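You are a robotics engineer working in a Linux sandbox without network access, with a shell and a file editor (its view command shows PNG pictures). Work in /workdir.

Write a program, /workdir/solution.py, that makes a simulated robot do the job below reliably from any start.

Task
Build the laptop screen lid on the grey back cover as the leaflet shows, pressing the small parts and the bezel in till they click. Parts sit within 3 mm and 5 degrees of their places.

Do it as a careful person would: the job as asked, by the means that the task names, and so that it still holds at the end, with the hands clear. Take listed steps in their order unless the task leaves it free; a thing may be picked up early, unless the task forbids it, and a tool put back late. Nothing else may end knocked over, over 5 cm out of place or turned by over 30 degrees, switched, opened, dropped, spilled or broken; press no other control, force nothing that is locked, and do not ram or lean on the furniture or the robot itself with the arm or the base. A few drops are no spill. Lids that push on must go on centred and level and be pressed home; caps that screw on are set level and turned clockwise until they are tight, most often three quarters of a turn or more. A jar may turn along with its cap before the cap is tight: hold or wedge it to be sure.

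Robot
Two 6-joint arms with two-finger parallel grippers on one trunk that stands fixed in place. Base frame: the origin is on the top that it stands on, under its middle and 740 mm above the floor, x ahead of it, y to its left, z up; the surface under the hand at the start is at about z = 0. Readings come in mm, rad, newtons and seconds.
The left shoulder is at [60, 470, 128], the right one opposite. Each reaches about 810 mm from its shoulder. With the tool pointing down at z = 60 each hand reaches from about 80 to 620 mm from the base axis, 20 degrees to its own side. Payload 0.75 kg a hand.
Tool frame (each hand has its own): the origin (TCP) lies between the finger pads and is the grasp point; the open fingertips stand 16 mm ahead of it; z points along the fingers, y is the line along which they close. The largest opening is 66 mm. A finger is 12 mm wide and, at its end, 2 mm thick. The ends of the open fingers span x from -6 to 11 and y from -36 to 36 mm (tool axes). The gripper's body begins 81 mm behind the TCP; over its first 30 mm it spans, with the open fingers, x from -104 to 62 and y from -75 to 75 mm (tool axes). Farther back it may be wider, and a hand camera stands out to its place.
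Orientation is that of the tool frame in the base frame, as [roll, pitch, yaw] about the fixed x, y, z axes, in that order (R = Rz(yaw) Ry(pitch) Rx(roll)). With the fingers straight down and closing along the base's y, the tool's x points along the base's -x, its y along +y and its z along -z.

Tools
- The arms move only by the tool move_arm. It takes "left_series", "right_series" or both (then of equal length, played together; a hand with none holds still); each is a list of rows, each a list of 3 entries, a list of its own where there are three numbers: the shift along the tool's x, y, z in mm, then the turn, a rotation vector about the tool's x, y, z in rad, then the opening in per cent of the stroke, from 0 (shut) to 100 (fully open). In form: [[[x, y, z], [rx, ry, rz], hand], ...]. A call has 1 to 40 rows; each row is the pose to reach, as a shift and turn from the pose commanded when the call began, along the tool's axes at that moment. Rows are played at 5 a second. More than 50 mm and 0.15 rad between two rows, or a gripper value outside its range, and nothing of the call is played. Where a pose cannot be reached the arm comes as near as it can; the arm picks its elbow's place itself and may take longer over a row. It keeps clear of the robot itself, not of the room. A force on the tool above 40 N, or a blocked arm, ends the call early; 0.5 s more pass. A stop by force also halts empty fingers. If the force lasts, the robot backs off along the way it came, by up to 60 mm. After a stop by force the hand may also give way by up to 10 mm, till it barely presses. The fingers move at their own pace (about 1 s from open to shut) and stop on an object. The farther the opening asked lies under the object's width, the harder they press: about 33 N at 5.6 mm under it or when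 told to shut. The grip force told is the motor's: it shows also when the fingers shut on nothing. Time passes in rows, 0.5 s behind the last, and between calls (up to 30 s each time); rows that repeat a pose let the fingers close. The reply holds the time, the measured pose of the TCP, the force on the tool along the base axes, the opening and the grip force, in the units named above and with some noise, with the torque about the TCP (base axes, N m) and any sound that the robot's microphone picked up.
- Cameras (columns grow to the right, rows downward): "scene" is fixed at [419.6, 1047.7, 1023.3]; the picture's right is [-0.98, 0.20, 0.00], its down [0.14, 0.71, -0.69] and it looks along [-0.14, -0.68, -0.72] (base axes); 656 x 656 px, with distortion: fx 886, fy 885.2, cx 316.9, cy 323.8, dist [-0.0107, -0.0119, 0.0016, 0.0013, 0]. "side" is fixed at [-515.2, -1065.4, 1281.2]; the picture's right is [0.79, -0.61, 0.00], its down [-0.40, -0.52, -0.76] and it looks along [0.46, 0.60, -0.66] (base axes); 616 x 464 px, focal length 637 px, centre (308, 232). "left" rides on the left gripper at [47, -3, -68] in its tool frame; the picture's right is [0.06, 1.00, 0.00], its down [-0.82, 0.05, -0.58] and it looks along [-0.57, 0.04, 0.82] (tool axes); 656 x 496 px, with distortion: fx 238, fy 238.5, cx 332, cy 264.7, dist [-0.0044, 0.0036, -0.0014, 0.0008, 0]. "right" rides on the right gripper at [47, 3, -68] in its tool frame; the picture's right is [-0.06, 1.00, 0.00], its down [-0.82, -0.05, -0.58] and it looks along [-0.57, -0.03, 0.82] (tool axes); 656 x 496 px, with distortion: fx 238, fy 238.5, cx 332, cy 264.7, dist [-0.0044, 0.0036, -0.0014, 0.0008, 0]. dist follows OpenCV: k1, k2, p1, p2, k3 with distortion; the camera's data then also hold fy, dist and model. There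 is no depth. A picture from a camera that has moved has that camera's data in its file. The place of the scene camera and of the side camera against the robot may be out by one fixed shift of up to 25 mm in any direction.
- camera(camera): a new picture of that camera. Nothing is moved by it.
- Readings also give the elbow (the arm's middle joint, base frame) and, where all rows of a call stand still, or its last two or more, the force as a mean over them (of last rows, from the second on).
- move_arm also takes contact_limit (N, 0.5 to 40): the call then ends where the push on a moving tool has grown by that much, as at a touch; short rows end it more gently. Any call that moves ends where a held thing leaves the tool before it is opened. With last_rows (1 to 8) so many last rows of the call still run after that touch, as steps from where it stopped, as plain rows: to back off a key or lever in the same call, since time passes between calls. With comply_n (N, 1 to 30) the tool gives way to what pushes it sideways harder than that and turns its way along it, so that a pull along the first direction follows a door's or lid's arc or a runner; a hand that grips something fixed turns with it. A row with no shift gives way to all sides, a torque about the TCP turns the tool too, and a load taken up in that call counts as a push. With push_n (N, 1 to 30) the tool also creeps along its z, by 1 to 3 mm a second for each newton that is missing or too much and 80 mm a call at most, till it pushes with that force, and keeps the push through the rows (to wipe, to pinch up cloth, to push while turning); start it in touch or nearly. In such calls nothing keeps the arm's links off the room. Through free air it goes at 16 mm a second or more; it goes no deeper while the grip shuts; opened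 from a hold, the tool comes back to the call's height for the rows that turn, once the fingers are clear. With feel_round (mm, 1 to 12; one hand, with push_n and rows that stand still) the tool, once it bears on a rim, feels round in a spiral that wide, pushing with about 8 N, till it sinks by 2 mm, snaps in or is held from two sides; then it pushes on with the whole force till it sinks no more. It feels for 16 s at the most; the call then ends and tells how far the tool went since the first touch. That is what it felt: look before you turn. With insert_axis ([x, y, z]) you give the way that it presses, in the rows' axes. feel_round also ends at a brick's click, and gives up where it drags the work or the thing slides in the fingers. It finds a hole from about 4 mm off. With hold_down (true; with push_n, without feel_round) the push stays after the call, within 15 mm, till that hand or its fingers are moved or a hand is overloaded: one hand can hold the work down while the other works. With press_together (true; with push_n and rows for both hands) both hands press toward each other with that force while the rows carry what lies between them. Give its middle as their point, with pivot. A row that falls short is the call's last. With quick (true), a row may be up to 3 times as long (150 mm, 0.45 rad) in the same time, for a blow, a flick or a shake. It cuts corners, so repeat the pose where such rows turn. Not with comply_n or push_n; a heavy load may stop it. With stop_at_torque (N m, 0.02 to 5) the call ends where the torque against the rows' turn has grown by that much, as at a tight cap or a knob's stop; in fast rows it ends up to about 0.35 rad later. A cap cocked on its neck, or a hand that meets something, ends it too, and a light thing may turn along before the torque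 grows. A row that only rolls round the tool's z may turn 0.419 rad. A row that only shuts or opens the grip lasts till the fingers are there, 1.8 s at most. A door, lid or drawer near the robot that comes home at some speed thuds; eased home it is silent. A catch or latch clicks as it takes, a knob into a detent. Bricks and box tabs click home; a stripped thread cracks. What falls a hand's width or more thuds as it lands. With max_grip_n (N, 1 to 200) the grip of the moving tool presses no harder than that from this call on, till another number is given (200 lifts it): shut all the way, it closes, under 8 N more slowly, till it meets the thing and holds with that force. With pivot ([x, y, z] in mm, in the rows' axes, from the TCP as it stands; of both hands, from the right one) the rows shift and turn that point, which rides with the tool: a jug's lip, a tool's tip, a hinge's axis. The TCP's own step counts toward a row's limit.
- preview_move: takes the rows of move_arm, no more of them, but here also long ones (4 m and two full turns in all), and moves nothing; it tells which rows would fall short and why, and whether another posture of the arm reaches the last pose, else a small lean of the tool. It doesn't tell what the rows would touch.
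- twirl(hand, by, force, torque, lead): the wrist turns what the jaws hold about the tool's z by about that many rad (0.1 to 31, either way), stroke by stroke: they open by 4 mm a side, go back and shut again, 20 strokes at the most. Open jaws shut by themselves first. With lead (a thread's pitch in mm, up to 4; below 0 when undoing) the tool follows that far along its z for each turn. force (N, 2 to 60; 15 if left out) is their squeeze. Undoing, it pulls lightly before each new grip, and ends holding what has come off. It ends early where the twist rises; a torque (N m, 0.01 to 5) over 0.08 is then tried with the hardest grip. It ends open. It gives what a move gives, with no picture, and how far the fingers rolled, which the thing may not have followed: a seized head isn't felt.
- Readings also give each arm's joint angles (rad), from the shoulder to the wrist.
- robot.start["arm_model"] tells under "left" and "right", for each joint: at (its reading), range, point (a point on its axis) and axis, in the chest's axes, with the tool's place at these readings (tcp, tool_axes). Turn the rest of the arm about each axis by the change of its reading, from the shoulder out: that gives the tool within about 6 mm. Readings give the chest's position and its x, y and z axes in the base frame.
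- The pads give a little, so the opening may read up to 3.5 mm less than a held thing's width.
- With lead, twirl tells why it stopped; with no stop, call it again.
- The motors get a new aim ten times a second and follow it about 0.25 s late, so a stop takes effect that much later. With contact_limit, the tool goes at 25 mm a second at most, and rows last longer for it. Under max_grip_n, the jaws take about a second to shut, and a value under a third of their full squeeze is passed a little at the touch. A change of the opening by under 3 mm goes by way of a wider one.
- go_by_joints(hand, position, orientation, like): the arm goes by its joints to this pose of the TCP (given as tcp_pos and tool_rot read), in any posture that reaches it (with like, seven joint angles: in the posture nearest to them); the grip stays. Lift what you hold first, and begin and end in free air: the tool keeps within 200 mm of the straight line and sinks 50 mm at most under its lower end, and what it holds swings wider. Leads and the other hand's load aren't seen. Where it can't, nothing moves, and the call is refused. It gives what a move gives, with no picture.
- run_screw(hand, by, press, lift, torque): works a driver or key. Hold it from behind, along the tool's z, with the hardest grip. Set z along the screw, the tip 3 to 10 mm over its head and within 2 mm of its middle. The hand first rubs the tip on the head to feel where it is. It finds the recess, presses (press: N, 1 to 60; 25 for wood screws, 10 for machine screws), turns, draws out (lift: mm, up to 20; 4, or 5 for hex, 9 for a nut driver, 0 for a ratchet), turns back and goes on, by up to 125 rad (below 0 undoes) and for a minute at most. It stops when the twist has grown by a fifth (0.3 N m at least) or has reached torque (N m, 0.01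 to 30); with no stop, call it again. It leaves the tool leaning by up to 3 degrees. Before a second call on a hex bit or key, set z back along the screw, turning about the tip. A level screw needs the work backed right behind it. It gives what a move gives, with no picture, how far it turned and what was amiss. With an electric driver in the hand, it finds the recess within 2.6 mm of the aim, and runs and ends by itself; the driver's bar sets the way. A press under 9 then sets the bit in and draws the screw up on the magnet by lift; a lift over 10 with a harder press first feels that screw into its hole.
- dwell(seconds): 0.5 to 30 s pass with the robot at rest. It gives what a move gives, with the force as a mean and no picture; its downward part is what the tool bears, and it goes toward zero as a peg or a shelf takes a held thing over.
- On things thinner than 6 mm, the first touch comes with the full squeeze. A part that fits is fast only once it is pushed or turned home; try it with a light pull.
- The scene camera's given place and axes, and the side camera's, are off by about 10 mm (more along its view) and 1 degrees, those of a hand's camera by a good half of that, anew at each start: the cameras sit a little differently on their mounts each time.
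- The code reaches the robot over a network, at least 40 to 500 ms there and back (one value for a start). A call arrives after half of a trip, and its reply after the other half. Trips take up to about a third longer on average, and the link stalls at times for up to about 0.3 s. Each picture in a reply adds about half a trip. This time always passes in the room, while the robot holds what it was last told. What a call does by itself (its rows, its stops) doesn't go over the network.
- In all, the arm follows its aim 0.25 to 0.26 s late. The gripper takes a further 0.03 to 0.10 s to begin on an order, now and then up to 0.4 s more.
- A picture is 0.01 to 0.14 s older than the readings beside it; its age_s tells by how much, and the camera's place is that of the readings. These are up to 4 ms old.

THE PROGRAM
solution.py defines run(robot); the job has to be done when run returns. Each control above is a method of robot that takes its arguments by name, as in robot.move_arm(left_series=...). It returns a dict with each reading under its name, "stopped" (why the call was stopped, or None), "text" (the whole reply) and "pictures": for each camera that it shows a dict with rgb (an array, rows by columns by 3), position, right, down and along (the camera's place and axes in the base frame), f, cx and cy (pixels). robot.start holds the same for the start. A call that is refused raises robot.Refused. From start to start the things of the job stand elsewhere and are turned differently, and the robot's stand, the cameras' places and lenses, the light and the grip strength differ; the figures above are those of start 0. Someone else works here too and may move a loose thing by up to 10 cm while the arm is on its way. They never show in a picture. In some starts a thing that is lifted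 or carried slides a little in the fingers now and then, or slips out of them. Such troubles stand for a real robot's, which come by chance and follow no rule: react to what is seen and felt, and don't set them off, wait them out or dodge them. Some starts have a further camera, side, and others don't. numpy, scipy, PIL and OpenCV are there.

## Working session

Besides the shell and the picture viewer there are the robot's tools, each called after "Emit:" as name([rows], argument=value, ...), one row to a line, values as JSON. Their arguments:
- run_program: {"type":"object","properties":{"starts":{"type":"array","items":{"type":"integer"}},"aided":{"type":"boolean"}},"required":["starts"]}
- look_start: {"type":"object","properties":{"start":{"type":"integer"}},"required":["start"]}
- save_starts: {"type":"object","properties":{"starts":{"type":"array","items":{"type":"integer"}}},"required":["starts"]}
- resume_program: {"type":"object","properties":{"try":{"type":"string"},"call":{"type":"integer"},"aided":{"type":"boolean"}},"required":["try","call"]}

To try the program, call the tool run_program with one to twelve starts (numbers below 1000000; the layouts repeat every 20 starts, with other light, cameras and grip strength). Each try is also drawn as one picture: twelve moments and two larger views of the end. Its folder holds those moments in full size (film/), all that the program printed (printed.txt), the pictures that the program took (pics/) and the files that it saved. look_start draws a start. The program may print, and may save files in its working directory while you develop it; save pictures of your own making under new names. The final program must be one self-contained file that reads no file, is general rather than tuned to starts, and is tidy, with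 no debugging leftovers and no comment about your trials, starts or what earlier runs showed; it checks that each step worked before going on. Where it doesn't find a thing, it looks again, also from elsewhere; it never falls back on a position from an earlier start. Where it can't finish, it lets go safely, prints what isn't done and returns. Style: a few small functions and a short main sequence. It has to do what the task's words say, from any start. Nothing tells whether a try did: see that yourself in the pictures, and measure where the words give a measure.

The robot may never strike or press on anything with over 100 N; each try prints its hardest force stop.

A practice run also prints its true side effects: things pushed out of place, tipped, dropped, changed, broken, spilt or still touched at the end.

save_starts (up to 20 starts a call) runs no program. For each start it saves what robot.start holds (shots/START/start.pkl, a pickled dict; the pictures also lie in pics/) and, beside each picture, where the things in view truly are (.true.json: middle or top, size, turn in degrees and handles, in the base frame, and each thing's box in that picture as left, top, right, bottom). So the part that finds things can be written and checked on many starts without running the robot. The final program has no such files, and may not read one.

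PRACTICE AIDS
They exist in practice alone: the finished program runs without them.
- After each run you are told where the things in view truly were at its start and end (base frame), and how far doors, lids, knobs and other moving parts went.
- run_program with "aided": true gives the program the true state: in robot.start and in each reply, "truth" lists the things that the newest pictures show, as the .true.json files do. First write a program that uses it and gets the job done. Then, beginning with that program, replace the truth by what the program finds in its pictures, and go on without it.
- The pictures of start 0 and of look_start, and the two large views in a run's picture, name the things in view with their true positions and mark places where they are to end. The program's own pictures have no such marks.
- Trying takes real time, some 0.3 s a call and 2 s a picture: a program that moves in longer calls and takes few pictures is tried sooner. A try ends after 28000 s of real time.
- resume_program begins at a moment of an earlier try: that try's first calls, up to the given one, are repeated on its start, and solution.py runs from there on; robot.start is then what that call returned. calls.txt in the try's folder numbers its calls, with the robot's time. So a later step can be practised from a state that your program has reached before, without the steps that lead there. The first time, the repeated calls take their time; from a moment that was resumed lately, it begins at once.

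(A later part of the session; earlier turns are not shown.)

```bash
cd /workdir && cat src/00_head.py src/10_geometry.py src/25_view.py src/30_fit.py
```

```text
"""Builds the laptop screen lid on the grey back cover, in the order of the leaflet.

Everything is measured with the hand cameras, by laying box models of the things on the edges in the
pictures. Lengths are in mm, angles in rad and poses are 4 x 4 matrices. Each thing has its own frame
with z = 0 at its underside, turned as it lies in the finished lid: x away from the robot, y to the left.
"""
import collections
import functools
import itertools
import re

import cv2
import numpy as np
from scipy.spatial.distance import cdist
from scipy.spatial.transform import Rotation
# ---------------------------------------------------------------- geometry

inv = np.linalg.inv
norm = np.linalg.norm
rad = np.radians
UP = np.array([0., 0., 1.])


def rot(vector):
    return cv2.Rodrigues(np.array(vector, float))[0]


def rot_vector(matrix):
    return Rotation.from_matrix(matrix[:3, :3]).as_rotvec()


def rot_x(angle):
    return rot([angle, 0, 0])


def rot_y(angle):
    return rot([0, angle, 0])


def rot_z(angle):
    return rot([0, 0, angle])


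def pose(place=(0, 0, 0), turn=None):
    result = np.eye(4)
    result[:3, 3] = place
    if turn is not None:
        result[:3, :3] = turn
    return result


def flat(x, y, z, yaw=0.):
    return pose((x, y, z), rot_z(yaw))


def carry(frame, points):
    return np.asarray(points, float) @ frame[:3, :3].T + frame[:3, 3]


def nudge(step, pivot):
    """The motion that turns by step[3:] about the pivot and shifts by step[:3]."""
    turn = rot(step[3:])
    return pose(pivot + step[:3] - turn @ pivot, turn)


def difference(goal, now):
    """The step that nudges the pose now, about its own origin, to the goal."""
    return np.r_[goal[:3, 3] - now[:3, 3], rot_vector(goal[:3, :3] @ now[:3, :3].T)]


def yaw_of(frame):
    return np.arctan2(frame[1, 0] - frame[0, 1], frame[0, 0] + frame[1, 1])


def tilt_of(frame):
    return np.arccos(np.clip(frame[2, 2], -1, 1))


def wrap(angle, period=2 * np.pi):
    return (angle + period / 2) % period - period / 2


def spread_of(across, up, tilt, yaw):
    """The covariance of a pose that may be off by so much."""
    return np.diag(np.square([across, across, up, tilt, tilt, yaw]))
# ---------------------------------------------------------------- pictures

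class View:
    """A picture, the pose of its camera and a mask of the pixels that the fingers leave free."""

    def __init__(self, picture, camera):
        self.rgb, self.camera = picture['rgb'], camera
        self.focal = np.array([picture['f'], picture.get('fy', picture['f'])], float)
        self.centre = np.array([picture['cx'], picture['cy']], float)
        self.distortion = np.array(picture.get('dist', np.zeros(5)), float)
        self.smooth = cv2.GaussianBlur(self.rgb.astype('f4'), (0, 0), .7)
        self.grain = 1.2 * np.median(norm(self.smooth[::5, 2::4] - self.smooth[::5, :-2:4], axis=2))
        self.free = np.zeros(self.rgb.shape[:2], 'u1')
        self.free[3:-3, 3:-3] = 1

    def project(self, points):
        seen = (points - self.camera[:3, 3]) @ self.camera[:3, :3]
        x, y = (np.clip(seen[..., axis] / np.maximum(seen[..., 2], 1e-3), -4, 4) for axis in (0, 1))
        k1, k2, p1, p2, k3 = self.distortion
        r = np.minimum(x * x + y * y, 4)
        bulge = 1 + r * (k1 + r * (k2 + r * k3)) + 2 * (p1 * y + p2 * x)
        return np.stack([x * bulge + p2 * r, y * bulge + p1 * r], -1) * self.focal + self.centre

    def rays(self, pixels):
        if not len(pixels):
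            return np.zeros((0, 3))
        plain = cv2.undistortPoints(((pixels - self.centre) / self.focal)[:, None], np.eye(3), self.distortion)
        return np.c_[plain[:, 0], np.ones(len(plain))] @ self.camera[:3, :3].T

    def shows(self, points):
        pixels = np.clip(self.project(points).round().astype(int), 0, np.array(self.free.shape[::-1]) - 1)
        return self.free[pixels[..., 1], pixels[..., 0]] > 0

    def edge_normals(self, points, along):
        """Where edge points show, the direction across the edge there and the pixels to the next point."""
        pixels = self.project(points)
        tangents = self.project(points + along) - pixels
        lengths = norm(tangents, axis=1) + 1e-9
        return pixels, np.c_[tangents[:, 1], -tangents[:, 0]] / lengths[:, None], lengths

    def edge_slopes(self, points, normals):
        """How many pixels each point moves across its edge for a mm along the three axes."""
        seen = (points - self.camera[:3, 3]) @ self.camera[:3, :3]
        slopes = np.c_[normals, -(normals * seen[:, :2]).sum(1) / seen[:, 2]] * (self.focal[0] / seen[:, 2:])
        return slopes @ self.camera[:3, :3].T
# ---------------------------------------------------------------- fitting box models to pictures

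class Shape:
    """A rigid thing made of boxes (x0, x1, y0, y1, z0, z1, colour), with points along their edges.

    The boxes in rounded stand for round parts: they hide things but have no edges. The rings
    (x, y, z, radius) are round holes in top faces.
    """

    def __init__(self, boxes, spacing=1., rounded=(), rings=()):
        every = list(boxes) + list(rounded)
        self.low = np.array([[min(b[0:2]), min(b[2:4]), min(b[4:6])] for b in every], 'f4')
        self.high = np.array([[max(b[0:2]), max(b[2:4]), max(b[4:6])] for b in every], 'f4')
        self.colours = np.array([b[6] for b in every], float)
        self.size = (self.high.max(0) - self.low.min(0)).astype(float)
        edges = []
        for low, high in zip(self.low[:len(boxes)], self.high):
            for side in itertools.product((-1, 0, 1), repeat=3):
                if side.count(0) == 1:
                    along = np.array(side) == 0
                    count = int(((high - low) @ along - 1) / spacing)
                    middle = (low + high + (high - low) * side) / 2
                    edges.append([(middle + (k - (count - 1) / 2) * spacing * along, along * spacing, side)
                                  for k in range(count)])
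        for (*centre, radius), quarter in itertools.product(rings, range(4)):
            turns = [rot_z(np.pi / 2 * (quarter + k / 3)) for k in range(3)]
            edges.append([(centre + turn[:, 0] * radius, turn[:, 1] * radius / 2, UP) for turn in turns])
        self.points, self.along, self.sides = np.array(sum(edges, []), float).transpose(1, 0, 2)
        self.edge_numbers = np.repeat(np.arange(len(edges)), [len(edge) for edge in edges])

    def cast(self, eye, rays):
        """For rays in the shape's frame: the distance to the first box, its index and its face's axis."""
        scale = 1 / np.where(abs(rays) < 1e-9, 1e-9, rays).astype('f4')
        enter, leave = [], []
        for axis in range(3):
            a = np.outer(scale[:, axis], self.low[:, axis] - np.float32(eye[axis]))
            b = np.outer(scale[:, axis], self.high[:, axis] - np.float32(eye[axis]))
            enter.append(np.minimum(a, b))
            leave.append(np.maximum(a, b))
        near = np.maximum.reduce(enter)
        near[(near > np.minimum.reduce(leave)) | (near < 0)] = np.inf
        every, box = np.arange(len(rays)), near.argmin(1)
        return near[every, box], box, np.argmax([e[every, box] for e in enter], 0)

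    def distances(self, points, axes=3):
        """How far the points are from the shape; with two axes, as seen from above."""
        points = points[:, None, :axes]
        beyond = np.maximum(np.maximum(self.low[:, :axes] - points, points - self.high[:, :axes]), 0)
        return np.sqrt((beyond * beyond).sum(2).min(1))


def trace(bodies, eye, rays):
    """What each ray meets among the (shape, pose) bodies: distance, colour (-1: nothing), face axis."""
    distance, colour, face = np.full(len(rays), np.inf), np.full((len(rays), 3), -1.), np.full(len(rays), 2)
    for shape, frame in bodies:
        far, box, axis = shape.cast(carry(inv(frame), eye), rays @ frame[:3, :3])
        nearer = far < distance
        distance[nearer], colour[nearer], face[nearer] = far[nearer], shape.colours[box[nearer]], axis[nearer]
    return distance, colour, face


Edges = collections.namedtuple('Edges', 'points along colour_steps weights numbers')


def visible_edges(view, bodies, others=()):
    """The edge points of the bodies that should show in the view, among the other bodies."""
    eye = view.camera[:3, 3]
    parts = []
    for index, (shape, frame) in enumerate(bodies):
        facing = ((carry(inv(frame), eye) - shape.points) * shape.sides > 0).any(1)
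        parts.append((carry(frame, shape.points[facing]), shape.along[facing] @ frame[:3, :3].T,
                      shape.edge_numbers[facing] * len(bodies) + index, abs(shape.sides[facing]).sum(1) == 1))
    points, along, numbers, ring = map(np.concatenate, zip(*parts))
    scene = list(bodies) + list(others)
    keep = view.shows(points)
    keep[keep] = trace(scene, eye, points[keep] - eye)[0] > .997
    points, along, numbers, ring = points[keep], along[keep], numbers[keep], ring[keep]
    pixels, normals, lengths = view.edge_normals(points, along)
    _, before, face_before = trace(scene, eye, view.rays(pixels - 1.2 * normals))
    _, after, face_after = trace(scene, eye, view.rays(pixels + 1.2 * normals))
    unlike = (before != after).any(1) | ring
    step = after * np.where(face_after == 2, 1, .7)[:, None] - before * np.where(face_before == 2, 1, .7)[:, None]
    step[~unlike | (before[:, 0] < 0) | (after[:, 0] < 0) | (norm(step, axis=1) < 40)] = 0
    weights = np.minimum(lengths / 3, 1) * np.where(unlike, 1, .4)
    keep = unlike | (face_before != face_after)
    return Edges(points[keep], along[keep], step[keep], weights[keep], numbers[keep])


def edge_candidates(view, pixels, normals, steps, reach):
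    """The strongest edges across each point, within reach pixels: their offsets and strengths (0 to 1)."""
    offsets = np.arange(-reach - 1.5, reach + 1.6, .5)
    where = (pixels[:, None] + offsets[None, :, None] * normals[:, None]).astype('f4')
    profile = cv2.remap(view.smooth, where, None, cv2.INTER_LINEAR)
    free = cv2.remap(view.free, where, None, cv2.INTER_NEAREST)
    change = profile[:, 4:] - profile[:, :-4]
    size = norm(change, axis=2)
    agrees = np.einsum('nsc,nc->ns', change, steps) >= .2 * size * norm(steps, axis=1)[:, None]
    a, b, c = size[:, :-2], size[:, 1:-1], size[:, 2:]
    contrast = np.maximum(b - view.grain, 0) / (profile[:, 3:-3].mean(2) + 25)
    strength = contrast ** 2 / (contrast ** 2 + .01) * ((b > a) & (b >= c) & agrees[:, 1:-1]) * free[:, 3:-3]
    exact = offsets[3:-3] + np.clip(.25 * (a - c) / np.minimum(a - 2 * b + c, -1e-6), -.5, .5)
    best = np.argsort(-strength, 1)[:, :5]
    return np.take_along_axis(exact, best, 1), np.take_along_axis(strength, best, 1)


Fit = collections.namedtuple('Fit', 'motion score support spread')


def fit_edges(view, edges_after, pivot, spread, reaches, step):
    """The motion, from step on, that lays a model's edges, as edges_after(motion) gives them, on the picture's.

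    A spread is the covariance of a motion (3 shifts, 3 turns about the pivot). The score is the share
    of the edge points that were found, the support their number.
    """
    prior = inv(spread)
    for reach in reaches:
        motion = nudge(step, pivot)
        edges = edges_after(motion)
        if len(edges.points) < 6:
            return Fit(np.eye(4), 0., 0., spread)
        pixels, normals, _ = view.edge_normals(edges.points, edges.along)
        offsets, strengths = edge_candidates(view, pixels, normals, edges.colour_steps, reach)
        at_rest = carry(inv(motion), edges.points)
        for blur in np.geomspace(reach / 2, max(reach / 7, .55), 8):
            points = carry(nudge(step, pivot), at_rest)
            misses = offsets - ((view.project(points) - pixels) * normals).sum(1)[:, None]
            likely = strengths * np.exp(-.5 * (misses / blur) ** 2)
            total = likely.sum(1) + 1e-12
            trust = edges.weights * total / (total + .1)
            # The points of one edge share its error, so a long edge counts for little more than a short one.
            trust /= (1 + np.bincount(edges.numbers, trust)[edges.numbers] / (10 * blur ** 2)) * (blur ** 2 + .5)
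            slopes = view.edge_slopes(points, normals)
            jacobian = np.c_[slopes, np.cross(points - pivot - step[:3], slopes)]
            information = jacobian.T @ (jacobian * trust[:, None]) + prior
            pull = jacobian.T @ (trust * (likely * misses).sum(1) / total) - prior @ step
            change = np.linalg.solve(information, pull)
            step = np.r_[step[:3] + change[:3], rot_vector(rot(change[3:]) @ rot(step[3:]))]
    support = edges.weights @ (strengths * np.exp(-.5 * (misses / .8) ** 2)).max(1)
    return Fit(nudge(step, pivot), support / edges.weights.sum(), support, inv(information))


def best_fit(view, edges_after, pivot, spread, tries=1, reaches=(12, 6, 3)):
    """The best of several fits: the first half start anywhere in the spread, the others near the best so far."""
    dice = np.random.default_rng(0)
    best = fit_edges(view, edges_after, pivot, spread, reaches, np.zeros(6))
    for number in range(1, tries):
        step = np.linalg.cholesky(spread) @ dice.normal(size=6)
        if number > tries / 2:
            step = step / 2 + difference(best.motion @ pose(pivot), pose(pivot))
        fit = fit_edges(view, edges_after, pivot, spread, reaches, step)
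        if fit.score > best.score + .01 and fit.support > best.support * .7:
            best = fit
    return best


def fit_bodies(view, bodies, others, pivot, spread, tries=1, reaches=(12, 6, 3)):
    """The common motion of the (shape, pose) bodies that lays them on the picture."""
    def edges_after(motion):
        return visible_edges(view, [(shape, motion @ frame) for shape, frame in bodies], others)
    return best_fit(view, edges_after, pivot, spread, tries, reaches)


class Thing:
    """A thing's pose, the covariance of that pose and how clearly it was recognised. It serves as a body."""

    def __init__(self, kind, frame, spread=spread_of(3, 1, .01, .05), clarity=1.):
        self.kind, self.shape, self.pose, self.spread, self.clarity = kind, SHAPES[kind], frame, spread, clarity

    def __iter__(self):
        return iter((self.shape, self.pose))

    @property
    def place(self):
        return self.pose[:3, 3]

    def points(self, count=40):
        return carry(self.pose, self.shape.points[::max(len(self.shape.points) // count, 1)])

    def gaps(self, points):
        """How far the points lie from it, as seen from above."""
        return self.shape.distances(carry(inv(self.pose), points), 2)

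    def loosen(self, spread, pivot):
        """Allows for a further motion about the pivot with that covariance."""
        effect = np.eye(6)
        effect[:3, 3:] = np.cross(np.eye(3), pivot - self.place)
        self.spread = self.spread + effect @ spread @ effect.T

    def measure(self, view, others, tries=2, reaches=(12, 6, 3), least=.4):
        """Fits it to the view, and takes the new pose if the fit scores at least that much."""
        fit = fit_bodies(view, [self], [body for body in others if body is not self], self.place, self.spread, tries, reaches)
        #> before = self.pose
        if fit.score >= least:
            self.pose, self.spread = fit.motion @ self.pose, fit.spread
        #> if least: note_measure(self, view, fit, before)
        return fit
```

```bash
cd /workdir && cat src/35_things.py src/40_kinematics.py src/42_room.py src/45_arm.py
```

```text
# ---------------------------------------------------------------- the things of the job

BEIGE, GREY, FOIL, FOAM, MAT = (180, 175, 170), (80, 80, 92), (170, 170, 175), (45, 45, 50), (75, 110, 145)
BLACK, GLASS, SILVER, CREAM = (35, 35, 38), (20, 20, 24), (160, 160, 165), (190, 185, 170)
COPPER, GOLD, RED, PINK = (205, 125, 60), (170, 135, 50), (175, 45, 45), (205, 85, 125)
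GREEN, BLUE, WHITE = (35, 95, 65), (30, 80, 150), (205, 205, 210)
STEEL = (-2, -2, -2)  # mirrors its surroundings, so it may show in any colour
FLOOR = 9.  # the inside of the cover, above the table
BOTH = (1, -1)

# length, width, height and the seats (x, y, z) on the cover
SMALL_PARTS = {
    'aerial': (36, 9, 6, [(91.2, 85.3, FLOOR), (91.2, -85.3, FLOOR)]),
    'microphone': (16, 9, 6, [(91.2, 46.1, FLOOR)]),
    'webcam': (54, 9, 6, [(91.2, 0, FLOOR)]),
    'catch': (12, 9, 6, [(91.2, -46.1, FLOOR)]),
    'clip': (18, 12, 7, [(-88.6, 55, FLOOR), (-88.6, -55, FLOOR)]),
    'cap': (30, 13, 8, [(-109, 112.2, FLOOR + 2.5), (-109, -112.2, FLOOR + 2.5)]),
    'bumper': (16, 7, 8, [(90, 126, FLOOR + 3), (90, -126, FLOOR + 3)]),
}


def nest_boxes():
    boxes = [(-113.2, 113.2, -155.7, 155.7, .7, 5.7, BEIGE)]
    for s in BOTH:
        boxes += [(s * 104.7, s * 109.5, -65.2, 65.2, 5.7, 9.5, BEIGE),
                  (-46.3, 46.3, s * 147.2, s * 151.9, 5.7, 9.5, BEIGE)]
    return boxes


def cover_boxes():
    def raised(x0, x1, y0, y1, height, colour=GREY):
        return x0, x1, y0, y1, FLOOR, FLOOR + height, colour
    boxes = [(-102.5, 102.5, -145, 145, 5.7, FLOOR, GREY), raised(-50, 60, -85, 85, .2, FOIL),
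             raised(99.5, 102.5, -145, 145, 2), raised(-102.5, -99.5, -104, 104, 2)]
    for s in BOTH:
        boxes += [raised(x, x + 12, s * 91, s * 102, 1.2, COPPER) for x in (-30, 30)]
        boxes += [raised(x, x + 24.8, s * 107.6, s * 128.4, 1.2, FOAM) for x in (-67.3, 47.7)]
        boxes += [raised(-89.9, -87.3, s * y - 1.3, s * y + 1.3, 5, GOLD) for y in (100.2, 124.2)]
        boxes += [raised(-102.5, 102.5, s * 142, s * 145, 2), raised(-102.5, -99.5, s * 120, s * 145, 2),
                  raised(82.8, 84.8, s * 105, s * 119, 5.2), raised(-76.4, -77.8, s * 71, s * 85, 5.2),
                  raised(30, 54, s * 134.6, s * 137, 5.2)]
    for length, width, _, seats in SMALL_PARTS.values():
        a, b = width / 2 + 1.35, length / 2 + 1.35
        for (x, y, z), s in itertools.product(seats, BOTH):
            if z == FLOOR:
                boxes += [raised(x + s * a, x + s * (a + .7), y - b + 1, y + b - 1, 1.9),
                          raised(x - a + 1, x + a - 1, y + s * b, y + s * (b + .7), 1.9)]
    return boxes


def hinge_shape(s):
    """The left (s = 1) or right hinge, with its origin between the two holes."""
    return Shape([(-7.9, 7.9, -s * 19.8, s * 27.8, 0, 1.7, STEEL), (-18, -7.9, -6, 6, 0, 1, STEEL),
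                  (-36, -23, -11, 11, 0, .8, STEEL), (7.9, 105.5, s * 24, s * 27.8, 0, 5.2, STEEL)], 1.5,
                 rounded=[(-25, -16, -13, 13, .5, 8.5, STEEL)], rings=[(0, 12, 1.7, 2.4), (0, -12, 1.7, 2.4)])


def panel_shape():
    return Shape([(-79, 79, -134, 134, 0, 2.9, SILVER), (-69.3, 76.3, -131, 131, 2.9, 3, GLASS),
                  (-79, -69.3, -110.5, 110.5, 2.9, 3, CREAM)]
                 + [(-9, 15, s * 84.5, s * 86.1, 3, 22, BLUE) for s in BOTH], 2.5)


def bezel_shape():
    boxes = [(-102.5, -69.8, -145, 145, 8.4, 9, BLACK), (75.8, 102.5, -117.7, 117.7, 8.4, 9, BLACK)]
    for s in BOTH:
        boxes += [(-69.8, 75.8, s * 128.8, s * 145, 8.4, 9, BLACK), (75.8, 102.5, s * 134.3, s * 145, 8.4, 9, BLACK),
                  (75.8, 86.1, s * 117.7, s * 134.3, 8.4, 9, BLACK), (93.8, 102.5, s * 117.7, s * 134.3, 8.4, 9, BLACK),
                  (s * 101, s * 102.5, -145, 145, 2.8, 8.4, BLACK), (-102.5, 102.5, s * 143.5, s * 145, 2.8, 8.4, BLACK)]
    return Shape(boxes, 2.5)


def small_shape(kind, colour, *marks):
    """A small part, with marks (x0, x1, y0, y1, colour) on its top."""
    length, width, height, _ = SMALL_PARTS[kind]
    return Shape([(-width / 2, width / 2, -length / 2, length / 2, 0, height, colour)]
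                 + [(*mark[:4], height, height + .05, mark[4]) for mark in marks])


SHAPES = {
    'nest': Shape(nest_boxes() + cover_boxes(), 3.5),
    'left hinge': hinge_shape(1), 'right hinge': hinge_shape(-1), 'panel': panel_shape(), 'bezel': bezel_shape(),
    'aerial': small_shape('aerial', BLACK, (-3.8, 3.8, -16.7, 16.7, COPPER)),
    'webcam': small_shape('webcam', GREEN, (-3, 3, 10, 22, FOIL), (-3, 3, -22, -10, FOIL), (-4, 4, -4, 4, FOAM)),
    'microphone': small_shape('microphone', PINK), 'catch': small_shape('catch', GOLD),
    'clip': small_shape('clip', WHITE), 'cap': small_shape('cap', BLACK), 'bumper': small_shape('bumper', RED),
    'long bar': Shape([(-7.5, 7.5, -110, 110, 0, 12, BEIGE)], 2.5),
    'short bar': Shape([(-7.5, 7.5, -60, 60, 0, 12, BEIGE)], 2.5),
    'leaflet': Shape([(0, 328, -210, 210, -3, 0, WHITE)], 6),
    'mat': Shape([(-140, 140, -200, 200, -1, 0, MAT)], 100),
}
# ---------------------------------------------------------------- the arm's build and its calibration

SIDES = {'left': 1, 'right': -1}
UPPER_ARM, ELBOW_OFFSET, FOREARM, HAND = np.hypot(59.55, 300), np.arctan2(59.55, 300), 300., 199.75
LOWEST = np.array([-2.9, -1.7, .47, -1.5, .25, -2.97])
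HIGHEST = np.array([2.9, 1.17, 2.95, 1.5, 2.14, 2.97])
# The tips' frame in the tool's: between the fingertips, z up the fingers, the camera on the side of -x.
TIPS = pose((2, 0, 16), np.diag([-1., 1., -1.]))
WRIST = carry(inv(TIPS), (0, 0, -HAND))
# Straight edges in a finger's outline, and convex pieces that cover it (tool frame, y from its pad).
FINGER_EDGES = np.array([[(15.9, 21.5, -29.4), (7.1, .9, 16.5)], [(7.1, -.2, 16.5), (-3.05, -.2, 16.4)],
                         [(-3.05, -.2, 16.4), (-27.4, 6.5, -49.8)], [(6.75, 4.95, -33.5), (8.7, 5.9, -43.5)],
                         [(11.2, 6.1, -45.5), (16.8, 6.7, -51.4)], [(9.9, 7.15, -54.85), (16.5, 7.15, -54.8)]])
FINGER_PIECES = [
    [(7.6, -.4, 16.7), (7.6, 1.4, 16.7), (-3.6, -.4, 16.7), (19.5, 28, -44), (19, 5, -44), (-30, 6, -56), (-30, 28, -56)],
    [(x, y, z) for y in (6, 22.5) for x, z in ((18, -39), (25, -48), (27.5, -53), (26, -59), (20, -62), (-25, -62))],
    [(x, y, z) for y in (5, 22.5) for x in (21, -25) for z in (-58, -72)]]


def joint_frames(shoulder, joints):
    """The axes of the six joints, a point on each, and the pose of the tool."""
    waist = rot_z(joints[0])
    forearm = waist @ rot_y(joints[1] + joints[2])
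    wrist = forearm @ rot_z(joints[3])
    hand = wrist @ rot_y(joints[4]) @ rot_z(joints[5])
    elbow_at = shoulder + UPPER_ARM * (waist @ rot_y(joints[1] + ELBOW_OFFSET))[:, 2]
    wrist_at = elbow_at + FOREARM * forearm[:, 2]
    axes = np.array([UP, waist[:, 1], waist[:, 1], forearm[:, 2], wrist[:, 1], hand[:, 2]])
    return axes, np.array([shoulder, shoulder, elbow_at] + [wrist_at] * 3), pose(wrist_at + HAND * hand[:, 2], hand)


def tool_pose(shoulder, joints):
    return joint_frames(shoulder, joints)[2]


def joint_angles(shoulder, tool):
    """The joint angles for a pose of the tool; beyond its reach the arm is stretched toward it."""
    wrist = tool[:3, 3] - HAND * tool[:3, 2] - shoulder
    far = np.clip(norm(wrist), 10, UPPER_ARM + FOREARM - .01)
    waist, slope = np.arctan2(wrist[1], wrist[0]), np.arctan2(np.hypot(*wrist[:2]), wrist[2])
    upper = slope - np.arccos((UPPER_ARM ** 2 + far ** 2 - FOREARM ** 2) / (2 * UPPER_ARM * far)) - ELBOW_OFFSET
    fore = slope + np.arccos((FOREARM ** 2 + far ** 2 - UPPER_ARM ** 2) / (2 * FOREARM * far))
    hand = rot_y(-fore) @ rot_z(-waist) @ tool[:3, :3]
    return np.array([waist, upper, fore - upper, np.arctan2(hand[1, 2], hand[0, 2]),
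                     np.arccos(np.clip(hand[2, 2], -1, 1)), np.arctan2(hand[2, 1], -hand[2, 0])])


def joint_effects(shoulder, joints, point):
    """How a point that rides on the hand shifts, and the hand turns, with each joint (6 x 6)."""
    axes, places, _ = joint_frames(shoulder, joints)
    return np.vstack([np.cross(axes, point - places).T, axes.T])


def finger_edges(opening, motion):
    ends = np.vstack([((FINGER_EDGES + [0, opening / 2, 0]) * [1, s, 1])[:, ::s] for s in BOTH])
    spans = ends[:, 1] - ends[:, 0]
    points = (ends[:, :1] + np.linspace(.1, .9, 16)[:, None] * spans[:, None]).reshape(-1, 3)
    return Edges(carry(motion, points), np.repeat(spans / 20, 16, 0) @ motion[:3, :3].T, -np.ones(points.shape),
                 np.ones(len(points)), np.repeat(np.arange(len(ends)), 16))


def find_mount(pictures, told, opening):
    """The camera's pose in the tips' frame, from the fingers' outline in the mean of some pictures."""
    view = View({**pictures[0], 'rgb': np.mean([p['rgb'] for p in pictures], 0)}, told)
    fit = best_fit(view, lambda motion: finger_edges(opening, motion), told[:3, 3], spread_of(8, 8, .012, .012),
                   120, (30, 15, 8, 4))
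    return inv(fit.motion @ TIPS) @ told


class Calibration:
    """Where the fingertips truly are at given readings: the joints, the base and the hand are each a little off."""

    LIKELY = np.array([.025, .012, .015, .05, .05, .05, 15, 15, 4, 2, 2, 1.5, .012, .012, .012])

    def __init__(self, shoulder):
        self.shoulder, self.errors, self.samples = shoulder, np.zeros(15), []

    def hand(self):
        return TIPS @ pose(self.errors[9:12], rot(self.errors[12:]))

    def tips(self, joints):
        return tool_pose(self.shoulder + self.errors[6:9], joints + self.errors[:6]) @ self.hand()

    def joints(self, tips):
        return joint_angles(self.shoulder + self.errors[6:9], tips @ inv(self.hand())) - self.errors[:6]

    def effects(self, joints, point):
        return joint_effects(self.shoulder + self.errors[6:9], joints + self.errors[:6], point)

    def learn(self, joints, tips, spread):
        """Takes in a pose of the tips, seen with that covariance, and fits the errors anew."""
        play = self.effects(joints, tips[:3, 3]) * [.003, .001, .0015, .005, .004, .003]
        spread = spread + play @ play.T + np.diag(np.square([.4, .4, .4, .002, .002, .002]))
        self.samples = [s for s in self.samples if norm(s[0] - joints) > .1] + [(joints, tips, inv(spread))]
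        for _ in range(4 if len(self.samples) < 12 else 1):
            information, pull = np.diag(self.LIKELY ** -2), -self.errors * self.LIKELY ** -2
            for angles, seen, weight in self.samples:
                model = self.tips(angles)
                miss = difference(seen, model)
                slopes = np.hstack([self.effects(angles, model[:3, 3]), np.eye(6, 3), np.kron(np.eye(2), model[:3, :3])])
                weighted = slopes.T @ weight / np.sqrt(1 + miss @ weight @ miss / 12)
                information, pull = information + weighted @ slopes, pull + weighted @ miss
            self.errors = self.errors + np.linalg.solve(information, pull)
# ---------------------------------------------------------------- the room that the robot takes up

def rod(start, end, radius):
    """Balls (x, y, z, radius) along a line."""
    count = int(norm(np.subtract(end, start)) / radius) + 2
    return np.c_[np.linspace(start, end, count), np.full(count, radius)]


def carry_balls(frame, balls):
    return np.c_[carry(frame, balls[:, :3]), balls[:, 3]]


@functools.lru_cache(None)
def finger_balls(opening):
    """Balls that fill the fingers, in the tips' frame."""
    balls = []
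    for z, s in itertools.product((.9, 3, 6, 10, 15, 22, 31, 43), BOTH):
        radius = .75 + .16 * z
        balls += [(x, s * (opening / 2 + .1 * z + radius), z, radius)
                  for x in np.linspace(radius - 5 - .2 * z, 5 + .37 * z - radius, 5)]
    return np.array(balls)


HAND_BALLS = np.vstack([rod((x, -58, 114), (x, 58, 114), 20) for x in (-18, 18)] + [
    rod((2, -40, 68), (2, 40, 68), 24), rod((-52, 0, 98), (-45, 0, 125), 25), rod((45, 0, 124), (82, 0, 124), 28),
    rod((45, 0, 142), (70, 0, 142), 26), rod((0, 0, 160), (0, 0, 216), 45)])
MAST_BALLS = np.vstack([rod((0, 0, 0), (0, 0, 65), 50), rod((0, 0, 90), (-220, 0, 520), 25)])


def link_balls(shoulder, joints):
    """Balls that fill the forearm and the upper arm."""
    places = joint_frames(shoulder, joints)[1]
    return np.vstack([rod((places[1] + places[2]) / 2, places[2], 42), rod(places[2], places[3], 36)])


def base_balls(shoulder):
    foot = shoulder * [1, 1, 0]
    rim = [[*(foot + rot_z(angle) @ [95, 0, 0]), 25] for angle in np.arange(0, 6.28, .26)]
    return np.vstack([rod(foot, shoulder - 20 * UP, 75), rod(foot, foot - [150, 0, 0], 68), rim])


def gap_to_bodies(balls, bodies):
    """The least distance from the balls to the (shape, pose) bodies."""
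    return min([(shape.distances(carry(inv(frame), balls[:, :3])) - balls[:, 3]).min() for shape, frame in bodies],
               default=np.inf)


def gap_to_balls(balls, others):
    return (cdist(balls[:, :3], others[:, :3]) - balls[:, 3:] - others[:, 3]).min()
# ---------------------------------------------------------------- driving the soft arms

WIDEST = 66.
STIFFNESS = np.array([78, 135, 190, 70, 54, 30]) * 1e3  # N mm a rad
JOINT_CHOICES = [np.array(choice) for choice in itertools.product((False, True), repeat=6) if any(choice)]


class Trouble(Exception):
    """A step did not work as it should."""


class Arm:
    """One arm. Poses are those of its fingertips, as the calibration and the last look tell them."""

    def __init__(self, robot, side, sounds):
        self.robot, self.side, self.sign, self.sounds = robot, side, SIDES[side], sounds
        self.shoulder = np.add(robot.start['chest position'], robot.start['arm_model'][side]['point'][1]).round()
        self.calibration = Calibration(self.shoulder)
        self.local = np.zeros(6)  # what the last look found beyond the calibration
        self.bias = np.zeros(6)  # what the joints' aims need beyond their known sag
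        self.opening = WIDEST
        self.read(robot.start)
        self.commanded = self.tool
        picture = robot.start['pictures'][side]
        axes = Rotation.from_matrix(np.array([picture['right'], picture['down'], picture['along']]).T).as_matrix()
        self.mount = inv(self.tool @ TIPS) @ pose(picture['position'], axes)

    def read(self, reply):
        turn = Rotation.from_euler('xyz', reply[self.side + '_tool_rot']).as_matrix()
        self.tool = pose(reply[self.side + '_tcp_pos'], turn)
        self.joints = joint_angles(self.shoulder, self.tool)
        self.width, self.reply = reply[self.side + '_width'], reply
        self.listen(reply)

    def listen(self, reply):
        for heard in re.findall('heard: (.*)', reply['text']):
            self.sounds.update(re.findall('[a-z]+', heard))

    def tips(self, joints=None):
        model = self.calibration.tips(self.joints if joints is None else joints)
        return nudge(self.local, model[:3, 3]) @ model

    def joints_for(self, tips):
        return self.calibration.joints(nudge(-self.local, tips[:3, 3]) @ tips)

    def reaches(self, tips, margin=0.):
        joints = self.joints_for(tips)
        return bool(np.all((joints > LOWEST + margin) & (joints < HIGHEST - margin)))

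    def correct(self, tips):
        """Takes this as the true pose of the tips, till they travel elsewhere."""
        self.local = difference(tips, self.calibration.tips(self.joints))

    def snapshot(self):
        reply = self.robot.camera(camera=self.side)
        self.listen(reply)
        return reply['pictures'][self.side]

    def view(self, picture=None, joints=None):
        view = View(picture or self.snapshot(), self.tips(joints) @ self.mount)
        tool = view.camera @ inv(TIPS @ self.mount)
        for piece, s in itertools.product(FINGER_PIECES, BOTH):
            corners = view.project(carry(tool, np.add(piece, [0, self.width / 2, 0]) * [1, s, 1]))
            cv2.fillConvexPoly(view.free, cv2.convexHull(corners.round().astype('i4')), 0)
        view.free = cv2.erode(view.free, np.ones((5, 5), 'u1'))
        return view

    def aim(self, joints, heading=0.):
        """The command that leaves the joints at these angles when they come there with that heading."""
        forearm = np.sin(joints[1] + joints[2])
        lever = np.sin(joints[1] + ELBOW_OFFSET) + forearm / 2
        sag = np.array([0, 17 * lever, 11 * forearm, 0, 0, 0])
        friction = np.array([5, 5 + 6 * max(lever, 0), 7, 3.5, 3.5, 5])
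        return joints + self.bias + (friction * heading - sag) / 1e3

    def play(self, aims, **options):
        """Sends the joints' aims as rows, with more rows between those that lie too far apart."""
        poses = [self.commanded]
        for aim in aims:
            last, step = poses[-1], difference(tool_pose(self.shoulder, aim), poses[-1])
            count = int(max(norm(step[:3]) / 48, norm(step[3:]) / .145)) + 1
            poses += [nudge(step * (k + 1) / count, last[:3, 3]) @ last for k in range(count)]
        for first in range(1, len(poses), 40):
            batch = poses[first:first + 40]
            steps = [inv(self.commanded) @ goal for goal in batch]
            rows = [[s[:3, 3].tolist(), rot_vector(s).tolist(), 100 * self.opening / WIDEST] for s in steps]
            self.read(self.robot.move_arm(**{self.side + '_series': rows}, **options))
            self.commanded = batch[-1]
            if self.reply['stopped'] or 'out of reach' in self.reply['text']:
                self.commanded = self.tool
                raise Trouble(f'the {self.side} arm was stopped: {self.reply["stopped"] or "out of reach"}')

    def resync(self):
        """Makes the commanded pose a known one. The hand has to be in free air."""
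        goal = tool_pose(self.shoulder, self.aim(self.joints))
        self.read(self.robot.go_by_joints(
            hand=self.side, position=goal[:3, 3].tolist(), like=list(self.reply[self.side + '_joint angles']),
            orientation=Rotation.from_matrix(goal[:3, :3]).as_euler('xyz').tolist()))
        self.commanded, self.bias = goal, np.zeros(6)

    def follow(self, path, pace=1.):
        """Moves through a list of joint angles, starting and stopping softly."""
        path = np.vstack([self.joints, np.clip(path, LOWEST, HIGHEST)])
        tools = [tool_pose(self.shoulder, joints) for joints in path]
        steps = [difference(b, a) for a, b in zip(tools, tools[1:])]
        marks = np.cumsum([0] + [max(norm(s[:3]) / 45, norm(s[3:]) / .14, 1e-6) / pace for s in steps])
        count = int(marks[-1]) + 4
        speeds = np.minimum(np.minimum(np.arange(count) + 1, np.arange(count)[::-1] * .8 + .4) / 2.4, 1)
        stops = np.cumsum(speeds) / speeds.sum() * marks[-1]
        rows = np.array([np.interp(np.r_[0, stops], marks, joint) for joint in path.T]).T
        aims, heading = [], np.zeros(6)
        for before, joints in zip(rows, rows[1:]):
            heading = np.clip(heading + (joints - before) / .002, -1, 1)
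            aims.append(self.aim(joints, heading))
        self.play(aims + [aims[-1], self.aim(path[-1])])

    def line(self, start, goal):
        """Joint angles along the straight way between two poses of the tips."""
        step = difference(goal, start)
        count = int(norm(step[:3]) / 15) + 1
        return [self.joints_for(nudge(step * (k + 1) / count, start[:3, 3]) @ start) for k in range(count)]

    def swing(self, start, goal, radius=None):
        """Joint angles for a swing round the shoulder, with the wrist drawn to that radius on the way if one is given."""
        ends = []
        for tips in (start, goal):
            wrist, yaw = carry(tips, WRIST) - self.shoulder, yaw_of(tips)
            bearing = np.arctan2(wrist[1], wrist[0])
            ends.append([norm(wrist[:2]), bearing, tips[2, 3], wrap(yaw - bearing), *rot_vector(rot_z(-yaw) @ tips[:3, :3])])
        corners = [ends[0]] + [[radius or end[0]] + end[1:] for end in ends] + [ends[1]]
        path = []
        for a, b in zip(corners, corners[1:]):
            count = int(norm(np.subtract(b, a) * [1, 500, 1, 120, 200, 200, 0]) / 25) + 2
            for out, bearing, height, roll, *lean in np.linspace(a, b, count)[1:]:
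                turn = rot_z(bearing + roll) @ rot(lean)
                place = self.shoulder + rot_z(bearing)[:, 0] * out - turn @ WRIST
                path.append(self.joints_for(pose((*place[:2], height), turn)))
        return path

    def outward(self, radius, bearing, height, roll=0.):
        """A pose of the tips, pointing down. Its bearing from the shoulder counts away from the robot's middle."""
        return flat(*self.shoulder[:2], 0, self.sign * bearing) @ flat(radius, 0, height, self.sign * roll)

    def glide(self, goal, pace=.5):
        self.follow(self.line(self.tips(), goal), pace)

    def settle(self, goal, tolerance, at=np.eye(4), tries=10):
        """Nudges the arm till the frame at, which rides on the tips, is within the tolerances of the goal.

        Each joint that is moved stops a little off, so as few and as short levers are moved as will do.
        """
        for _ in range(tries):
            now = self.tips() @ at
            miss = difference(goal, now) / tolerance
            if abs(miss).max() < 1:
                return True
            effects = self.calibration.effects(self.joints, now[:3, 3]) / np.array(tolerance)[:, None]
            options = []
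            for choice in JOINT_CHOICES:
                step = np.zeros(6)
                step[choice] = np.linalg.lstsq(effects[:, choice], miss, rcond=None)[0]
                options.append((norm(miss - effects @ step) ** 2 + norm(effects[:, choice] * .001) ** 2, tuple(step)))
            step = np.array(min(options)[1])
            wanted = self.joints + step
            self.play([self.aim(wanted, np.sign(step))] * 2 + [self.aim(wanted)])
            self.bias += np.clip(.25 * (wanted - self.joints), -.004, .004)
        return abs(difference(goal, self.tips() @ at) / tolerance).max() < 1

    def raised(self, tips, height):
        """The pose from which the tips come down on that one when only the shoulder sinks."""
        joints = self.joints_for(tips)
        return self.tips(joints - np.eye(6)[1] * height / norm(tips[:2, 3] - self.shoulder[:2]))

    def press(self, depth, force):
        """Lets the shoulder sink by depth and then bears down with about that force."""
        tips = self.tips()[:3, 3]
        effects = self.calibration.effects(self.joints, tips)
        shoulder = np.eye(6)[1]
        sunk = [self.aim(self.joints + shoulder * share * depth / -effects[2, 1], shoulder) for share in (.3, .7, 1)]
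        self.play(sunk + [sunk[-1] - share * force * effects[2] / STIFFNESS for share in (.2, .5, 1, 1)])

    def relax(self):
        self.play([self.aim(self.joints)] * 2)

    def grip(self, opening):
        self.opening = float(np.clip(opening, 0, WIDEST))
        still = [[[0, 0, 0], [0, 0, 0], 100 * self.opening / WIDEST]] * 2
        self.read(self.robot.move_arm(**{self.side + '_series': still}))
        if self.reply['stopped']:
            self.commanded = self.tool
```

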